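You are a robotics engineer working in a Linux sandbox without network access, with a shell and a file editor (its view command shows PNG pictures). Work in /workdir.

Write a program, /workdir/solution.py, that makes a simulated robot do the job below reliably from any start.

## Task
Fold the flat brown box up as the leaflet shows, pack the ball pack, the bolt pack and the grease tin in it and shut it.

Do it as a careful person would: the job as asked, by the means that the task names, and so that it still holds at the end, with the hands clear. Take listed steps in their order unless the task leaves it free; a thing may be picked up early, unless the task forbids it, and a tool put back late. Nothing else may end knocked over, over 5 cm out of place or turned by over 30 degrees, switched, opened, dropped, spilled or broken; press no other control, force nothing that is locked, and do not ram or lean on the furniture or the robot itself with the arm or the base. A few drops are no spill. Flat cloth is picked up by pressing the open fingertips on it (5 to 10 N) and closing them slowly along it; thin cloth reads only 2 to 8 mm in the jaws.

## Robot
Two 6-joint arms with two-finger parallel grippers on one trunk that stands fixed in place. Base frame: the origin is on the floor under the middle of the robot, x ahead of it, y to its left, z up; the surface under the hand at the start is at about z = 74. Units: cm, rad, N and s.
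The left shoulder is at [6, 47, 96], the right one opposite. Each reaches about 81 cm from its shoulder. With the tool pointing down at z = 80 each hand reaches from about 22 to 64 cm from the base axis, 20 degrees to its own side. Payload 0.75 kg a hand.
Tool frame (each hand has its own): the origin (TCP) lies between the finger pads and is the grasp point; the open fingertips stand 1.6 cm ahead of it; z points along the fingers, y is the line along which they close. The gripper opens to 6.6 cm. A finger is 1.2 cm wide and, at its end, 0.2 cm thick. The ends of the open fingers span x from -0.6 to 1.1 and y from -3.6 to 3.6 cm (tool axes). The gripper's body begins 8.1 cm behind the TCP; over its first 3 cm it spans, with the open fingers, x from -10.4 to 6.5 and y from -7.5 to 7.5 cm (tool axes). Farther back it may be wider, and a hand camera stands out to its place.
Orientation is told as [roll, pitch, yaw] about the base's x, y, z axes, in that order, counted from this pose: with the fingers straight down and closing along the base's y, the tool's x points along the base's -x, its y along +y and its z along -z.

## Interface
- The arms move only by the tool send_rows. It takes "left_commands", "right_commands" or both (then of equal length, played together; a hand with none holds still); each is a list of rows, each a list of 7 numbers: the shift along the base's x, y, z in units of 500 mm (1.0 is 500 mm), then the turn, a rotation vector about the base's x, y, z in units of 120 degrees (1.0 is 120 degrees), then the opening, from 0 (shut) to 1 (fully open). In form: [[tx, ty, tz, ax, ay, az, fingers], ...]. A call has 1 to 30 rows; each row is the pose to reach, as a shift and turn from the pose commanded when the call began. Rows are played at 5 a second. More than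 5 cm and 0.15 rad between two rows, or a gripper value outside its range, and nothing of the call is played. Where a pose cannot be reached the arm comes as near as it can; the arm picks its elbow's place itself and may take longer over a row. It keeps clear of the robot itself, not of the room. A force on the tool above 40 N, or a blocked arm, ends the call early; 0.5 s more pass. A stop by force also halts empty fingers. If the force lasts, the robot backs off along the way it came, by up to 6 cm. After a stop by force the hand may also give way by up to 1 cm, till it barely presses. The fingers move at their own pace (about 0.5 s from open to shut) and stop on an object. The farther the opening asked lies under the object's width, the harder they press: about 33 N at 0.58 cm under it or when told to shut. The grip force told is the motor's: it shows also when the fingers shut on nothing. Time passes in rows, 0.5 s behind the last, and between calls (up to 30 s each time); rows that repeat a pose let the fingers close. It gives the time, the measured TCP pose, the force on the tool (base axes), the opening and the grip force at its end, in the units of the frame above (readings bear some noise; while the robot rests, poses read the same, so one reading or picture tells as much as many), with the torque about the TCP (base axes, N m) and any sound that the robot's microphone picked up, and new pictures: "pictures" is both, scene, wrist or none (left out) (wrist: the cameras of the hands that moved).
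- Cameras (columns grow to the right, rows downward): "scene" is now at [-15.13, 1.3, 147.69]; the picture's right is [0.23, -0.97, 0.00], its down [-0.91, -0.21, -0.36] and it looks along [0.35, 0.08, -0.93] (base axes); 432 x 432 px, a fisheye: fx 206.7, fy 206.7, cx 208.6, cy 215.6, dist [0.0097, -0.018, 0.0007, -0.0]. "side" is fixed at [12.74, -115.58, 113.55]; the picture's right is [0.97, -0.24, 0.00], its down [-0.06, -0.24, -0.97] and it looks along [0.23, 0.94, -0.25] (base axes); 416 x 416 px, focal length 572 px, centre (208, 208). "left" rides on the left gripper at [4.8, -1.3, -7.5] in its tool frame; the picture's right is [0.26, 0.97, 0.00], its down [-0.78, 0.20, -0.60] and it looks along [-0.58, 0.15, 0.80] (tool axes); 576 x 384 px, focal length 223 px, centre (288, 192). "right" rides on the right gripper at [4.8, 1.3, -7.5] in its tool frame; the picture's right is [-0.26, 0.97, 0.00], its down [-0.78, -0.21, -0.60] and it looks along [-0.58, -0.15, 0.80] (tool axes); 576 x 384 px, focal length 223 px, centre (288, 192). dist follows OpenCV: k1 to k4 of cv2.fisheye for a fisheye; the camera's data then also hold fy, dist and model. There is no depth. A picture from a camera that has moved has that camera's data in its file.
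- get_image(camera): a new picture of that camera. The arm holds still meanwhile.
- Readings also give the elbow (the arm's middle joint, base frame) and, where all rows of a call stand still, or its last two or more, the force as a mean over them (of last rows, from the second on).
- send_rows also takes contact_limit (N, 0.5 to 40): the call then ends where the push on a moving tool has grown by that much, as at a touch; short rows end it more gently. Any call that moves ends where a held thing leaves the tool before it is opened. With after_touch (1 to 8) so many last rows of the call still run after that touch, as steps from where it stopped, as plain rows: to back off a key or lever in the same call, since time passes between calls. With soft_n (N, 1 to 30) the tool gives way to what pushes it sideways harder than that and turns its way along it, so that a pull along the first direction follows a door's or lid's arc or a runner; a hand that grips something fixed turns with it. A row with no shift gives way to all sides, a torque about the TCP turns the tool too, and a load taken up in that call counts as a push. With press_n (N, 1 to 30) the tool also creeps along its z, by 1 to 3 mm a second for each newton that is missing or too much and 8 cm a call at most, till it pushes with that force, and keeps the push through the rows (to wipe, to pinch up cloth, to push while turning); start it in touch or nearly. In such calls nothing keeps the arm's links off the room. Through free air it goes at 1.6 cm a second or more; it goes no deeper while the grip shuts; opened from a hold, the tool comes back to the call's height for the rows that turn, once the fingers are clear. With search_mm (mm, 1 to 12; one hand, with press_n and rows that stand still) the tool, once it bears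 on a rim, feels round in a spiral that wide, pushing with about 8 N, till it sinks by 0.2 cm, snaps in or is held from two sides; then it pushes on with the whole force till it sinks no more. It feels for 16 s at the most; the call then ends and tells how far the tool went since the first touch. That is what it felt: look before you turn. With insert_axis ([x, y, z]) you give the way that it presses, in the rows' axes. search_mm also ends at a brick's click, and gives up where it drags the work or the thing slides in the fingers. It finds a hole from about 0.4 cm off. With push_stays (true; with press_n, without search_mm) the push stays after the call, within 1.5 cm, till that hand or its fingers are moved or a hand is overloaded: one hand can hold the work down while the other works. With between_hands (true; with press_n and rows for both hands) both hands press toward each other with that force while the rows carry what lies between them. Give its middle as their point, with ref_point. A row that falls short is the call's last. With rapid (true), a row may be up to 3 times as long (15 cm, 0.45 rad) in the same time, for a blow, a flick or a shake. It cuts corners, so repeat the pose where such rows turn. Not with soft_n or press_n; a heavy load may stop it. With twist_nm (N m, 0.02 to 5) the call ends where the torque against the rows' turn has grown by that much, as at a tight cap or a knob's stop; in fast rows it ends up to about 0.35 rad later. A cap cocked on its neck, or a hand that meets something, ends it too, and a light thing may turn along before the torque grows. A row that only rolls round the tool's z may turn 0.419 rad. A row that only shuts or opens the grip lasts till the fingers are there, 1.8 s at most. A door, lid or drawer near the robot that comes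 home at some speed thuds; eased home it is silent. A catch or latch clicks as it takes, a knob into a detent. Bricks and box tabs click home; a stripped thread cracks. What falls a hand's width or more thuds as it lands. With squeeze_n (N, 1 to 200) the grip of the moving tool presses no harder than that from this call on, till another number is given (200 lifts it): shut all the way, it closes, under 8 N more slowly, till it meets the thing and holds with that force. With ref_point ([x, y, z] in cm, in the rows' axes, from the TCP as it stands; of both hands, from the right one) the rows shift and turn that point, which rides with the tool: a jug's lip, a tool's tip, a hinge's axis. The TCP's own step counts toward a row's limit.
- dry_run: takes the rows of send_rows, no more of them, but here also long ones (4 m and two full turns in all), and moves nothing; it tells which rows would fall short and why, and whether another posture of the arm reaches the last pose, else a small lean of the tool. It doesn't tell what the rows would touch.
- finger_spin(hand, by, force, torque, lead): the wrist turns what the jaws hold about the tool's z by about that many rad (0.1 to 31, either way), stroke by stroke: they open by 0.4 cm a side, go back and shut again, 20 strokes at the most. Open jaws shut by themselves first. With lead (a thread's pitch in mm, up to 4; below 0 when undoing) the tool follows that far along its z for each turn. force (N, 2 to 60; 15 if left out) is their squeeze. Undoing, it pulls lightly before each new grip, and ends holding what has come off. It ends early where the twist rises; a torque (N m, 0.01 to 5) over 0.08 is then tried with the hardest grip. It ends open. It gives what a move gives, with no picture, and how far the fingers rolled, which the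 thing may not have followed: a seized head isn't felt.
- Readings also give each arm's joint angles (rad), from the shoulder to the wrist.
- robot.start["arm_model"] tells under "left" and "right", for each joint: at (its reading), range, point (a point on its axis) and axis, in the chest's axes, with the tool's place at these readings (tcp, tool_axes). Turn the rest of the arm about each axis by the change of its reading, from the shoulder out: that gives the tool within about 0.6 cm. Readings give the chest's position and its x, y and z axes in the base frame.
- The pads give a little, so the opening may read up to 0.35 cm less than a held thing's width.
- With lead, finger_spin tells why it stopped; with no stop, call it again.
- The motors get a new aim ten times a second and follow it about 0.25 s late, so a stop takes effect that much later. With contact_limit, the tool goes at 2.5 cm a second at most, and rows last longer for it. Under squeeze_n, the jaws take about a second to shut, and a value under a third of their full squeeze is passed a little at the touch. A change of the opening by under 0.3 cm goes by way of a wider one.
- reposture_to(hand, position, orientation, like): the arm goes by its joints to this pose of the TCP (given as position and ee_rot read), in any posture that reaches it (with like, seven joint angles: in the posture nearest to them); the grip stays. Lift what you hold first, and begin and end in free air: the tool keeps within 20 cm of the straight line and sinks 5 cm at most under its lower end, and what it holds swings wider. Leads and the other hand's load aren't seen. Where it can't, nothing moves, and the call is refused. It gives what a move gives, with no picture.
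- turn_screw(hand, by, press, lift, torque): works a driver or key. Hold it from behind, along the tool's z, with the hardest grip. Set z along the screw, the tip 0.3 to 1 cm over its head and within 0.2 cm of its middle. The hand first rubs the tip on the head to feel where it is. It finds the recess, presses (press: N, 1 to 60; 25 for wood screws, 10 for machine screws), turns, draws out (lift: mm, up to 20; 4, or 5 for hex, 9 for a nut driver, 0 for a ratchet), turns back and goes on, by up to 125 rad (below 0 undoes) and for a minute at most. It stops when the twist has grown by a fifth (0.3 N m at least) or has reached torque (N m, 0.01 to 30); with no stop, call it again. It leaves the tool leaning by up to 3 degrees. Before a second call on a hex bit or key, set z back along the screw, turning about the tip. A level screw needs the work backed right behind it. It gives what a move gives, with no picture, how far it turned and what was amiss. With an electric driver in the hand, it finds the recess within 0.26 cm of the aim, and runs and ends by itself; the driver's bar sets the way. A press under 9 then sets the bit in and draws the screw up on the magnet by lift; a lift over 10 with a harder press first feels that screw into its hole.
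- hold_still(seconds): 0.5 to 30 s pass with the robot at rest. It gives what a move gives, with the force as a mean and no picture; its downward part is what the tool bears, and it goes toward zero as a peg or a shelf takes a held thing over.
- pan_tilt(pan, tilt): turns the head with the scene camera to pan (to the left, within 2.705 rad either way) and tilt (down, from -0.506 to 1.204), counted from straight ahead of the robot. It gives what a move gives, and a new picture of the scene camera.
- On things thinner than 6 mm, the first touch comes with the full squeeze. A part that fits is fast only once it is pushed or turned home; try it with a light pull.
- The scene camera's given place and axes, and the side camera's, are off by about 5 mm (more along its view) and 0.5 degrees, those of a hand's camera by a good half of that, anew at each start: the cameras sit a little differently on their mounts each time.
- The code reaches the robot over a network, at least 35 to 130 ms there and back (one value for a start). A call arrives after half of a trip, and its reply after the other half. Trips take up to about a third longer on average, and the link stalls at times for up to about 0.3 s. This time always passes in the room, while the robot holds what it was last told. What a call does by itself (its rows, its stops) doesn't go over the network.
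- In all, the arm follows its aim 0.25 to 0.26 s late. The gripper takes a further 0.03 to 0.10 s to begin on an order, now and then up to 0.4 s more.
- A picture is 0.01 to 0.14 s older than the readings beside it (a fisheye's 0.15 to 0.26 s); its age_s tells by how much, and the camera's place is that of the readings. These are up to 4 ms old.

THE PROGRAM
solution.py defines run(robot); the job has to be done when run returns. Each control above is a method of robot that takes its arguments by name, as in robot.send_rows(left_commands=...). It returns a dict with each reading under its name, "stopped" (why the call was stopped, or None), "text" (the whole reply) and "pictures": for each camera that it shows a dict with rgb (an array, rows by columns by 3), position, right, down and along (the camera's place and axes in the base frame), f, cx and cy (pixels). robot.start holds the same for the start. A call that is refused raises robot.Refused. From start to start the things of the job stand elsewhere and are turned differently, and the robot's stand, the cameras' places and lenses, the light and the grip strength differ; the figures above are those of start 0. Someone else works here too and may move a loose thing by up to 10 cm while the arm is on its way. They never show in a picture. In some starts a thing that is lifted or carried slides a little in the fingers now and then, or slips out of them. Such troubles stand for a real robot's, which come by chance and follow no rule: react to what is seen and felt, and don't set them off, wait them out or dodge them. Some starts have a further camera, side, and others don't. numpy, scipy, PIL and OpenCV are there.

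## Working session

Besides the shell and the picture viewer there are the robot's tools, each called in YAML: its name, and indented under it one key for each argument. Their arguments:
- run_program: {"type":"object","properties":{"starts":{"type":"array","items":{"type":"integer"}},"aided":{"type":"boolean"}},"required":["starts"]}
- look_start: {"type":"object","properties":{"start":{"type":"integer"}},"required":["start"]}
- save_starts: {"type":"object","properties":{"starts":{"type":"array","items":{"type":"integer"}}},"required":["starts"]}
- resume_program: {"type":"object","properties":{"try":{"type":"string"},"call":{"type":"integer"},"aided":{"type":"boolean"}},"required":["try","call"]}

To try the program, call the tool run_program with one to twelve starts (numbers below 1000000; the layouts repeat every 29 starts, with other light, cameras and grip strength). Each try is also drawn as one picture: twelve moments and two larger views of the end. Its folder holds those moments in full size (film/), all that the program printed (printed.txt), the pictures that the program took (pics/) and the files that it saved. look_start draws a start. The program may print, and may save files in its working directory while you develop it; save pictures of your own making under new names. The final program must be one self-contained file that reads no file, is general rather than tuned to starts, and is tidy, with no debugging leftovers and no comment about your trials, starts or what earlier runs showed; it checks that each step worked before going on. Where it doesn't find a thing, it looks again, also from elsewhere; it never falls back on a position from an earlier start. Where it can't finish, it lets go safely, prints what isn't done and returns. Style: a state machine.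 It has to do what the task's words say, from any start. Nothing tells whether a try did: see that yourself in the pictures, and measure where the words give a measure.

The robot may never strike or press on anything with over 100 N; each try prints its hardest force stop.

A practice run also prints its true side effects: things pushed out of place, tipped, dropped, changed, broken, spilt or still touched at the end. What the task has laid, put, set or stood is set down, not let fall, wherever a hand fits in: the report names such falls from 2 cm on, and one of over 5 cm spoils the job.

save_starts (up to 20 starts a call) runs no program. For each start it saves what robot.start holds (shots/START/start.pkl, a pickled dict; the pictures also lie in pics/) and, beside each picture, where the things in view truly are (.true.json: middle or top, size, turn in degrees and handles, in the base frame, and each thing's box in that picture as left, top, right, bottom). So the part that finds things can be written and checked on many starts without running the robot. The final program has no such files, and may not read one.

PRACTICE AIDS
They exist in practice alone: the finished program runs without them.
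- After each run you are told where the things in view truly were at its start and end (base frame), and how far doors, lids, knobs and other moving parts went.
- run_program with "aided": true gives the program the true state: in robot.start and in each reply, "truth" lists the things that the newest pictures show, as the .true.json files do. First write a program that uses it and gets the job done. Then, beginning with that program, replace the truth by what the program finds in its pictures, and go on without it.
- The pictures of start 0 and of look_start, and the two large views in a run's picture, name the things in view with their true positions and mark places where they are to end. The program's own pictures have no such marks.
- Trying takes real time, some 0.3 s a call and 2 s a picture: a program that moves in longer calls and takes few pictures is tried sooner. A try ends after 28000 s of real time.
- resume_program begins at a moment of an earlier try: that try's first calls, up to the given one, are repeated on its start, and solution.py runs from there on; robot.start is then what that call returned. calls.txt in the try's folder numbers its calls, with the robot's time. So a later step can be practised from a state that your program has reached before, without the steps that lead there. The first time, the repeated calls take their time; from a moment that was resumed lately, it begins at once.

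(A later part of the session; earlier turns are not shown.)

```bash
cd /workdir; rm -rf /tmp/src_061; cp -r src /tmp/src_061; awk 'length>120 {print FILENAME":"FNR": "length": "$0}' src/*.py | sed 's/^src\///'
```

```text
a_geom.py:116: 136:              for x in np.arange(*np.sort(outline[:, 0])[[0, -1]], spacing) for y in np.arange(*np.sort(outline[:, 1])[[0, -1]], spacing)
b_arm.py:107: 125:         twist = jacobian @ (self.lead * self.load * self.lag - sag - strain) - np.r_[self.bias[:3], rotation @ self.bias[3:]]
b_arm.py:112: 122:         return [[float(v) for v in (*(c.tip - origin.tip) / 50, *rotvec(c.rotation @ origin.rotation.T) / np.radians(120),
b_arm.py:116: 123:         """After a move through free air: learns the command's bias and the joints' lag from where the arm came to rest."""
b_arm.py:133: 121:         chain = [(joints[1], joints[2], 5.0), (joints[2], joints[4], 4.5), (joints[4], point - 10 * rotation[:, 2], 4.5)]
b_arm.py:136: 122:         parts = [(0, y, -8.5, 3.2) for y in (-6, -3, 0, 3, 6)] + [(-8.5, 0, -12, 3.8), (-5, 0, -13, 2.5), (5, 0, -8, 2.5)]
b_arm.py:139: 121:         return np.array(balls + [(*(point + rotation @ (self.stretch + part[:3])), part[3]) for part in np.array(parts)])
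c_track.py:128: 127:         return [np.radians(supposed[name]) if name in supposed else angle for name, angle in zip(CREASES, self.x[self.ANGLES])]
c_track.py:172: 126:         """The card's edges that the camera can see: points, panels, pixels, outward normals, and whether card lies behind."""
c_track.py:206: 126:         """Fits the model to the card's outline. Returns 1 if the picture fits, -1 if it doesn't, 0 if it shows too little."""
c_track.py:237: 140:             self.half_brown[view.name] = np.median(view.profiles(view.brown, pixels + miss[:, None] * normals, normals, np.zeros(1))[found])
c_track.py:243: 126:         """Tries places within 4 cm and 15 degrees of the supposed one, and takes that where the card's outline shows best."""
c_track.py:251: 131:             pixels = camera.project((points - self.origin) @ turns.transpose(0, 2, 1) + self.origin + (moves * (1, 1, 0))[:, None])
c_track.py:254: 124:             inside, outside = (map_coordinates(brown, (pixels + s * across).T[::-1], order=0, cval=np.nan) for s in (-1, 1))
c_track.py:267: 130:         points = np.vstack([np.einsum("nij,nj->ni", rotations[panels], FACE_POINTS[np.isin(FACE_PANELS, panels)]) + shifts[panels]
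c_track.py:283: 121:         middles = np.c_[np.full(len(points), 0.3), np.sign(points[:, 1]) * (view.width / 2 + 0.4), np.zeros(len(points))]
c_track.py:300: 132:                 step = np.linalg.solve(rates.T @ (weight[:, None] * rates) + 10 * np.eye(3), rates.T @ (weight * miss) - 10 * shift)
c_track.py:309: 147:         """Searches the table for the box's shape, turned by these angles and with its creases in one of these stands. Returns whether it shows."""
c_track.py:317: 129:         evidence = np.clip((brown - (low + high) / 2) / (high - low + 1e-6) * 4, -1, 1) * (plan.max(2) > 70) * (xs[:, None] > 23)
c_track.py:324: 121:                 cv2.fillConvexPoly(shape, np.round(((shadow - self.origin)[:, 1::-1] + span) / cell).astype(np.int32), 1)
c_track.py:326: 123:             _, score, _, (column, row) = cv2.minMaxLoc(cv2.matchTemplate(evidence.astype(np.float32), shape, cv2.TM_CCORR))
d_rig.py:30: 138:         count = int(np.ceil(max(max(np.linalg.norm(b.tip - a.tip) / step, np.linalg.norm(rotvec(b.rotation @ a.rotation.T)) / swing, 1e-3)
d_rig.py:65: 125:         Card that springs off the fingers stops a call like a dropped thing does; unless the hand is laden, the move goes on.
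d_rig.py:74: 122:             rows = {arm.name + "_commands": arm.rows(track) for arm, track in zip(arms, zip(*commands[first:first + 30]))}
d_rig.py:82: 131:                 return self.move(pushing | dict(zip(paths, zip(*goals[played - 1:]))), step, rest, free and not pushing, **options)
d_rig.py:95: 143:         self.move({hand: [Goal(start.tip + up * Z, start.rotation, start.width) for up in (0, 0.7, height)] for hand, start in starts.items()},
d_rig.py:105: 124:         """Brings what is known of the box up to date, searching nearby if it may have moved or doesn't fit the pictures."""
e_items.py:64: 122:         self.left = self.first_edge(self.ys, np.percentile(along_y[(self.xs > 33) & (self.xs < 58)], 40, 0), self.ys > 25)
e_items.py:67: 123:         self.room = cv2.distanceTransform((np.hypot(along_x, along_y) < 0.25).astype(np.uint8), cv2.DIST_L2, 5) * self.CELL
f_job.py:15: 124:     """Where the middle of the tips has to be so that the finger on the outward side has its lowest corner at this point."""
f_job.py:59: 124:         self.rig.move({hand: [Goal(vec(36, 34 * self.arms[hand].side - 4, 96), hand_axes(-45 * self.arms[hand].side), OPEN)]
f_job.py:75: 134:             rig.move({"left": [rig.at(left, hand_axes(-90 * n, 10 + 15 * n))], "right": [rig.at(right, hand_axes(-90 * n, -15 * n))]},
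f_job.py:88: 140:         self.rig.move({hand: [Goal(self.box.origin + offsets[hand], hand_axes(0, 20 * arm.side), OPEN)] for hand, arm in self.arms.items()},
f_job.py:103: 137:             for path in ([(start.tip, start.width)] * 2 + [(start.tip, width)] * 3, [(drawn, width), (raised, width)], [(clear, width)]):
f_job.py:105: 142:                     self.rig.move({hand: [Goal(tip, start.rotation, jaws) for tip, jaws in path]}, rest=1, free=len(path) == 1, squeeze_n=200)
f_job.py:110: 126:         for x, y, yaw in ((42, 28, -90), (42, 15, -90), (30, 22, 0), (44, 22, 0), (36, 36, -90), (50, 30, -45), (36, 5, -45)):
f_job.py:127: 128:                 options.append((20 * max(reach - 57.5, 0) + lean + 30 * lengthwise + abs(yaw + 90) / 50, yaw, lean, lengthwise))
f_job.py:131: 122:         """Grips a thing where it is seen from close above. Returns the hand's lean, and whether it grips the long way."""
f_job.py:144: 131:             rig.move({"left": [Goal(item.centre + height * Z, rotation, OPEN) for height in (2.8, GRIP_HEIGHT)]}, step=0.6, rest=1)
f_job.py:164: 132:         rig.move({"left": path + [path[-1], Goal(end.tip + OVER_THINGS * Z, rotation, 0)]}, step=2.6, rest=1, free=True, laden=True)
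f_job.py:167: 141:         rig.move({"left": [Goal(end.tip + above * Z, rotation, 0, -down * Z) for above, down in ((1, 0), (0, 0), (0, 3))]}, step=0.5, rest=1)
f_job.py:186: 133:             in_way = [item for item in self.items if item.centre[1] < INNER_END + 6.5 and item.centre[0] < self.work_place()[0] + 19]
f_job.py:197: 124:         """Puts a thing in its berth. One that fell into the box is taken up and set down anew if the hand fits round it."""
f_job.py:219: 124:         """Where the card's near edge, so far from the box's middle, lies either well on the table or well over its edge."""
f_job.py:230: 147:             return {hand: [self.rig.at((x, y, CARD + 0.52 * abs(np.sin(np.radians(lean))) + height), hand_axes(-90, lean), OPEN, -part * force * Z)
f_job.py:238: 129:         """Slides the card under both hands' fingertips till it lies square at that place; the left hand presses at that spot."""
f_job.py:260: 140:         """Sets a fingertip on the table beside a panel, presses it against the edge and lifts. Returns how far the tip ends off its arc."""
f_job.py:264: 138:         path = [hinge.at(edge + 0.55, 0.3), hinge.at(edge + 0.55, 0, 0, 2), hinge.at(edge + 0.55, 0, 0, 5), hinge.at(edge + 0.5, 0, 4, 4),
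f_job.py:268: 146:         lifts = [hinge.arc(degrees, edge, squeeze, min(degrees / 2, 2 + degrees / 8), drop * min(degrees / 14, 1)) for degrees in range(0, 35, 2)]
f_job.py:279: 127:             held = standing or miss < 1.15 or miss < 2.7 and self.box.favours({crease: 42}, {crease: 2}, rig.view(hand)) > 0.45
f_job.py:284: 132:             rig.move({hand: [hinge.arc(33, edge, 4, 2), hinge.at(edge + 0.8, 3.5)], holder: [self.bearing(holder, HOLD)]}, step=0.8)
f_job.py:296: 138:         rig.move({hand: [hinge.arc(degrees, radius, 0, degrees / 22, -CARD) for degrees in angles], holder: [self.bearing(holder, HOLD)]},
f_job.py:302: 133:         rig.move({hand: [hinge.arc(degrees, radius, drop=-CARD) for degrees in angles[-2::-1]] + leave}, step=1.5, rest=1, free=True)
f_job.py:349: 136:         rig.move({hand: [on_ear(wall + part * (87 - wall), fold + part * (145 - fold), 0) for part in np.linspace(0.1, 1, 10)]}, rest=1)
f_job.py:381: 155:         path = [front.at(7, 2), front.at(5.3, 0.6, 2), front.arc(14, 4.5, 1, 3, 0.3)] + [front.arc(degrees, 4.3, 0, 4) for degrees in (30, 45, 60, 75, 86)]
f_job.py:407: 132:             return rig.at((high + low) / 2, hand_axes(0, lean), np.linalg.norm(high - low), -force * vec(0, max(cos, 0) + 0.1, sin))
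f_job.py:423: 129:         """Pinches the inner wall upright, wipes it down so that its tabs enter their slots, and presses them home from above."""
f_job.py:427: 127:             return rig.at((0, (inner + outer) / 2, height), hand_axes(0), outer - inner if width is None else width, -down * Z)
f_job.py:434: 136:             rig.move({"left": [astride(8.35 - part * arm.width, 8.35) for part in (0.75, 0.55)] + [astride(7.3, 8.3, width=0)]}, rest=3)
f_job.py:439: 145:             rig.move({"left": [astride(7.3, 8.3, 0.95 - down / 40, 0, down) for down in (0, 0, 0, 4, 8, 12, 16, 16, 16, 16, 8, 0)]}, squeeze_n=7)
f_job.py:478: 130:         """Lifts the lid by its flap till a finger fits under it, then pushes it up till the back wall stands against its ears."""
f_job.py:486: 123:                           hand_axes(0, box.angle("flap") - 90 + 0.8 * back + lid), width, vec(0, *polar(pull, 180 - back)))
f_job.py:489: 126:             return hinge.at(*np.subtract(polar(hinge.width, degrees), polar(2, max(degrees, 55))), 1.5 * polar(1, degrees)[1])
f_job.py:491: 137:         holding = [rig.at((0, 2, CARD + height), hand_axes(0, 12), 0, -down * Z) for height, down in ((9, 0), (1.5, 0), (0, 0), (0, 14))]
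f_job.py:492: 132:         rig.move({"left": holding[:2], "right": [on_flap(box.angle("back wall"), 4, above) for above in (9, 4)]}, rest=1, free=True)
f_job.py:498: 135:         rig.move({"right": [on_flap(back, 0, 0, min(2 * k, 7)) for k, back in enumerate(np.linspace(start, 34, 10))]}, step=1, rest=15)
f_job.py:500: 128:         rig.move({"right": [on_flap(back, 0, 0, pull) for back, pull in ((29, 5), (24, 3), (20, 1), (16, 0), (12, 0))]}, step=1)
f_job.py:502: 132:         rig.move({"right": [on_flap(12, 4, 5), hinge.at(hinge.width + 3, 12), hinge.at(hinge.width + 1.5, 0.8)]}, rest=1, free=True)
f_job.py:506: 149:         rig.move({"right": [under_lid(degrees) for degrees in range(90, 49, -10)] + [hinge.at(17, 15), hinge.at(22, 18)]}, step=2, rest=1, free=True)
f_job.py:554: 123:         stages = [stage for stage in ((40, 2, 13.3), (55, 7, 13.3), (70, 11, 13), (80, 13, 12), (88, 16, 11), (90, 31, 10))
f_job.py:557: 161:                   "right": [self.on_lid(back, lid, stages[0][2] + beyond, lean, 7.5, away) for beyond, lean, away in ((9.5, -50, 1), (6, -58, 4), (0, -58, 3))]},
f_job.py:580: 125:             return rig.at(on_wing(-1, lid, fold, 3.4) + vec(-0.43 - 0.6 * away, 0, away), hand_axes(0, 10, -34), 0, push * X)
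f_job.py:584: 135:             rig.move({"right": [spanning(*stage) for stage in stages], "left": [poking(*stage) for stage in stages]}, step=0.5, rest=1)
f_job.py:591: 127:         require(pinch((start, 40), (start, 56), (start, 70, 2), (lid, 85, 3), (lid, 108, 4)) < 0.45, "the wings don't fold in")
f_job.py:598: 135:         require(gap < 1.1 and self.wings_inside(*views, rig.view("left"), rig.view("scene")), "the wings aren't inside the side walls")
f_job.py:610: 136:         rig.move({"right": [self.on_lid(90, start, 10, -45, 5, 1), self.on_lid(90, start, 11.5, -38, 0, 1)]}, step=2, rest=1, free=True)
f_job.py:611: 151:         rig.move({"right": [self.on_lid(90, lid, 11.5, -35, down=down) for lid, down in ((start, 0), (max(start, 60), 2), (67, 3))]}, step=0.8, rest=1)
f_job.py:612: 133:         rig.move({"left": [self.bracing(2.5, 4), on_flap(66, 80, 3, 0, 2.5), on_flap(66, 80, 3, 0, 1)]}, step=2.5, rest=1, free=True)
f_job.py:620: 123:         rig.move({"left": [on_flap(80, 90, 1.5, 0, 3), self.bracing(2.5), self.bracing(0.1)]}, step=1.5, rest=1, free=True)
f_job.py:624: 136:         rig.move({"right": [self.on_lid(90, lid, 11.5, -30, down=down) for lid, down in ((85, 4), (90, 5), (91, 6))]}, step=0.6, rest=1)
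```

```bash
cd /workdir; cat dev/fake.py; sed -n 272,292p src/c_track.py; ls runs/061_start43 | head; head -5 runs/061_start43/calls.txt | cut -c1-600
```

```text
# runs solution.py against an ideal kinematic robot (no vision, no checks): code slips, reach, joint limits, clearances
import pickle,sys,os,numpy as np,tempfile,json,glob
from scipy.spatial import cKDTree
from scipy.spatial.transform import Rotation
N=sys.argv[1] if len(sys.argv)>1 else '2'
S=pickle.load(open(f'/workdir/shots/{N}/start.pkl','rb'))
T={x['name']:x for x in json.load(open(glob.glob(f'/workdir/shots/{N}/pics/*scene.true.json')[0]))['things']}
src=open('/workdir/solution.py').read(); os.chdir(tempfile.mkdtemp()); g={'__name__':'solution'}; exec(compile(src,'solution.py','exec'),g)
vec,matrix,TIP=g['vec'],g['matrix'],g['TIP']
def grid(x,y,h,d=0.9):
    G=np.meshgrid(*[np.linspace(a,b,max(2,int((b-a)/d)+1)) for a,b in (x,y,h)]); return np.stack([G[0].ravel(),G[1].ravel(),1.55-G[2].ravel()],1)
BODY=np.vstack([grid((-2.5,2.5),(-7.6,7.6),(8.7,11.2)),grid((4,6.2),(-2.5,2.5),(8.6,10.8)),grid((-11.5,-3),(-2.3,2.3),(11.5,15.5)),grid((-3,3),(-3,3),(11,24))])
def cloud(w):
    P=[BODY]
    for h in np.arange(0,8.7,0.8):
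        t=min(h/6.2,1)
        for s in (-1,1): P.append(grid((-0.15-2.7*t,0.9+1.95*t),sorted((s*(w/2+0.4*t),s*(w/2+0.2+2.5*t))),(h,h)))
    return np.vstack(P)
LO=np.array([-3.05,-1.81,0.25,-3.05,-1.83,-3.05]); HI=np.array([3.05,1.22,3.1,3.05,2.2,3.05])
class R:
    class Refused(Exception): pass
    start=S; t=0
    def __init__(s):
        s.A={h:g['Arm'](h,S) for h in g['HANDS']}; s.P={h:[a.command.tip,a.command.rotation,a.q,6.6] for h,a in s.A.items()}; s.saved()
    def saved(s):
        if g['SAVED']:
            import base64
            for h,d in pickle.loads(base64.b64decode(g['SAVED']))['arms'].items(): s.P[h]=[d['command'][1]['tip'],d['command'][1]['rotation'],d['q'],6.6]
    def __getattr__(s,n):
        def f(**k):
            O={h:list(p) for h,p in s.P.items()}; warn={}; rows=[k.get(h+'_commands') for h in O]; cnt=max(len(r or []) for r in rows)
            s.t+=cnt*0.2+0.6+k.get('seconds',0)
            for i in range(cnt):
                for h,r in zip(O,rows):
                    if not r: continue
                    a=np.vstack([np.zeros(7),r]); assert len(r)<=30 and np.linalg.norm(np.diff(a[:,:3],axis=0),axis=1).max()<0.1
                    p=O[h][0]+50*np.array(r[i][:3]); Rm=matrix(np.radians(120)*np.array(r[i][3:6]))@O[h][1]; q=s.A[h].inverse(p,Rm,s.P[h][2]); s.P[h]=[p,Rm,q,r[i][6]*6.6]
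                    reach=np.linalg.norm(p-20*Rm[:,2]-vec(6,47*s.A[h].side,96))
                    if reach>58.5: warn[h+' reach']=max(warn.get(h+' reach',0),round(reach,1))
                    if (q<LO+0.1).any() or (q>HI-0.1).any(): warn[h+' joints']=np.round(np.degrees(q))
                    if abs(q[4])<0.4: warn[h+' q5']=min(warn.get(h+' q5',99),round(abs(np.degrees(q[4]))))
                if i%2==0 or i==cnt-1:
                    C={h:p[0]+cloud(p[3])@p[1].T for h,p in s.P.items()}
                    gap=cKDTree(C['left']).query(C['right'])[0].min()
                    if gap<2.5: warn['gap']=min(warn.get('gap',9),round(gap,1))
                    for h,P in C.items():
                        pl=np.min(np.hypot(np.maximum(P[:,0]-18,0),np.maximum(P[:,2]-83.3,0))); low=P[:len(BODY),2].min()-74
                        if pl<1.5: warn[h+' plate']=min(warn.get(h+' plate',9),round(pl,1))
                        B=g['DEV'].job.box; Rr,Sh=B.poses(); pts=np.vstack([np.einsum('nij,nj->ni',Rr[k],p)+Sh[k] for p,k in((g['FACE_POINTS'],g['FACE_PANELS']),(g['EDGE_POINTS'],g['EDGE_PANELS']))])
                        d,ix=cKDTree(pts).query(P[:len(BODY)])
                        if d.min()<1.5: warn[h+' box '+g['NAMES'][np.r_[g['FACE_PANELS'],g['EDGE_PANELS']][ix[d.argmin()]]]]=round(d.min(),1)
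                        if low<2.8: warn[h+' low']=min(warn.get(h+' low',9),round(low,1))
            if warn: g['log']('WARN',g['DEV'].n+1,*[f'{k}={v}' for k,v in warn.items()])
            r=dict(S); r['text']=''; r['stopped']=None; r['clock']=s.t
            for h,(p,Rm,q,w) in s.P.items():
                r[h+'_position']=p; r[h+'_ee_rot']=Rotation.from_matrix(Rm@g['TOOL_DOWN']).as_euler('xyz'); r[h+'_joint angles']=np.insert(q,2,0)
                r[h+'_grip_width']=w if w>0.1 else HELD[0]
            return r
        return f
g['Arm'].give=lambda s,q,p:(np.zeros(6),np.zeros(6))
HELD=[0.28]; g['Arm'].learn=lambda s:None; g['require']=lambda *a,**k:None
g['Tracker'].locate=lambda s,v:1; g['Tracker'].update=lambda s,v:1; g['Tracker'].favours=lambda s,*a:1; g['Tracker'].find_mount=lambda s,v:True
_s=g['Tracker'].search
def search(s,v,t,st): return _s(s,v,t,st) if len(t)>60 else 1
g['Tracker'].search=search
def find(s,*a,**k):
    if s.centre is None: s.centre=vec(*T[s.name]['centre'][:2],74); s.yaw=T[s.name]['yaw']
    HELD[0]=s.size[int(not g['DEV'].job.grip_for(s)[2])]; return True
g['Item'].find=find
_aim=g['Arm'].aim
def aim(s,goal): s.lag=np.zeros(6); return _aim(s,goal)
g['Arm'].aim=aim
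g['Job'].pry=(lambda p:lambda s,*a:0*p(s,*a))(g['Job'].pry); g['FAKE']=True; g['Hinge'].angle=lambda s:180
g['run'](R()); t=open('log.txt').read(); i=t.find('Traceback')
import re
if len(sys.argv)>2: print(t)
else:
    cur={}
    for l in t.split('\n'):
        if l.startswith('WARN'):
            for k,v in re.findall(r'([a-z][a-z0-9 ]*)=(\[[^]]*\]|[-0-9.]+)',l.split(' ',2)[2]):
                cur[k]=v if v[0]=='[' else (max if 'reach' in k else min)(float(v),cur.get(k,float(v)))
        elif l.startswith(('==','END')):
            print(' ',*[f'{k}={v}' for k,v in cur.items()],end='\n' if cur else ''); cur={}; print(l[:60],end=';')
    print()
if i>=0: print(t[i:])
        telling = (card[0] != card[1]) & (view.covered[rows, columns] == 0)
        agrees = (view.brown[rows, columns] > self.half_brown[view.name]) == card[0]
        return agrees[telling]

    def find_mount(self, view):
        """Finds how a hand's camera sits on its mount from where the open fingertips show."""
        point, rotation = view.arm.forward(view.q)[:2]
        ends = vec(*[[(x, s * (view.width / 2 + y), z) for x, y, z in edge] for s in (-1, 1) for edge in FINGER_EDGES])
        parts = np.linspace(0.2, 0.8, 7)[:, None, None]
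        points = (ends[:, 0] + parts * (ends[:, 1] - ends[:, 0])).reshape(-1, 3)
        tangents = np.tile(ends[:, 1] - ends[:, 0], (len(parts), 1))
        middles = np.c_[np.full(len(points), 0.3), np.sign(points[:, 1]) * (view.width / 2 + 0.4), np.zeros(len(points))]
        camera, shift = Camera(view.picture), np.zeros(3)

        def pixels(local):
            return camera.project(point + (local - shift) @ rotation.T)

        for reach in (14, 8, 4, 3):
            at = pixels(points)
            normals = unit((pixels(points + 0.05 * tangents) - at)[:, ::-1] * (1, -1))
            normals *= np.sign((normals * (at - pixels(middles))).sum(1, keepdims=True))
calls.txt
film
film.png
log.txt
pics
printed.txt
solution.py
states.pkl
1 2.9 s send_rows
2 4.4 s pan_tilt
3 7.9 s send_rows
4 8.1 s get_image
5 8.5 s get_image
```

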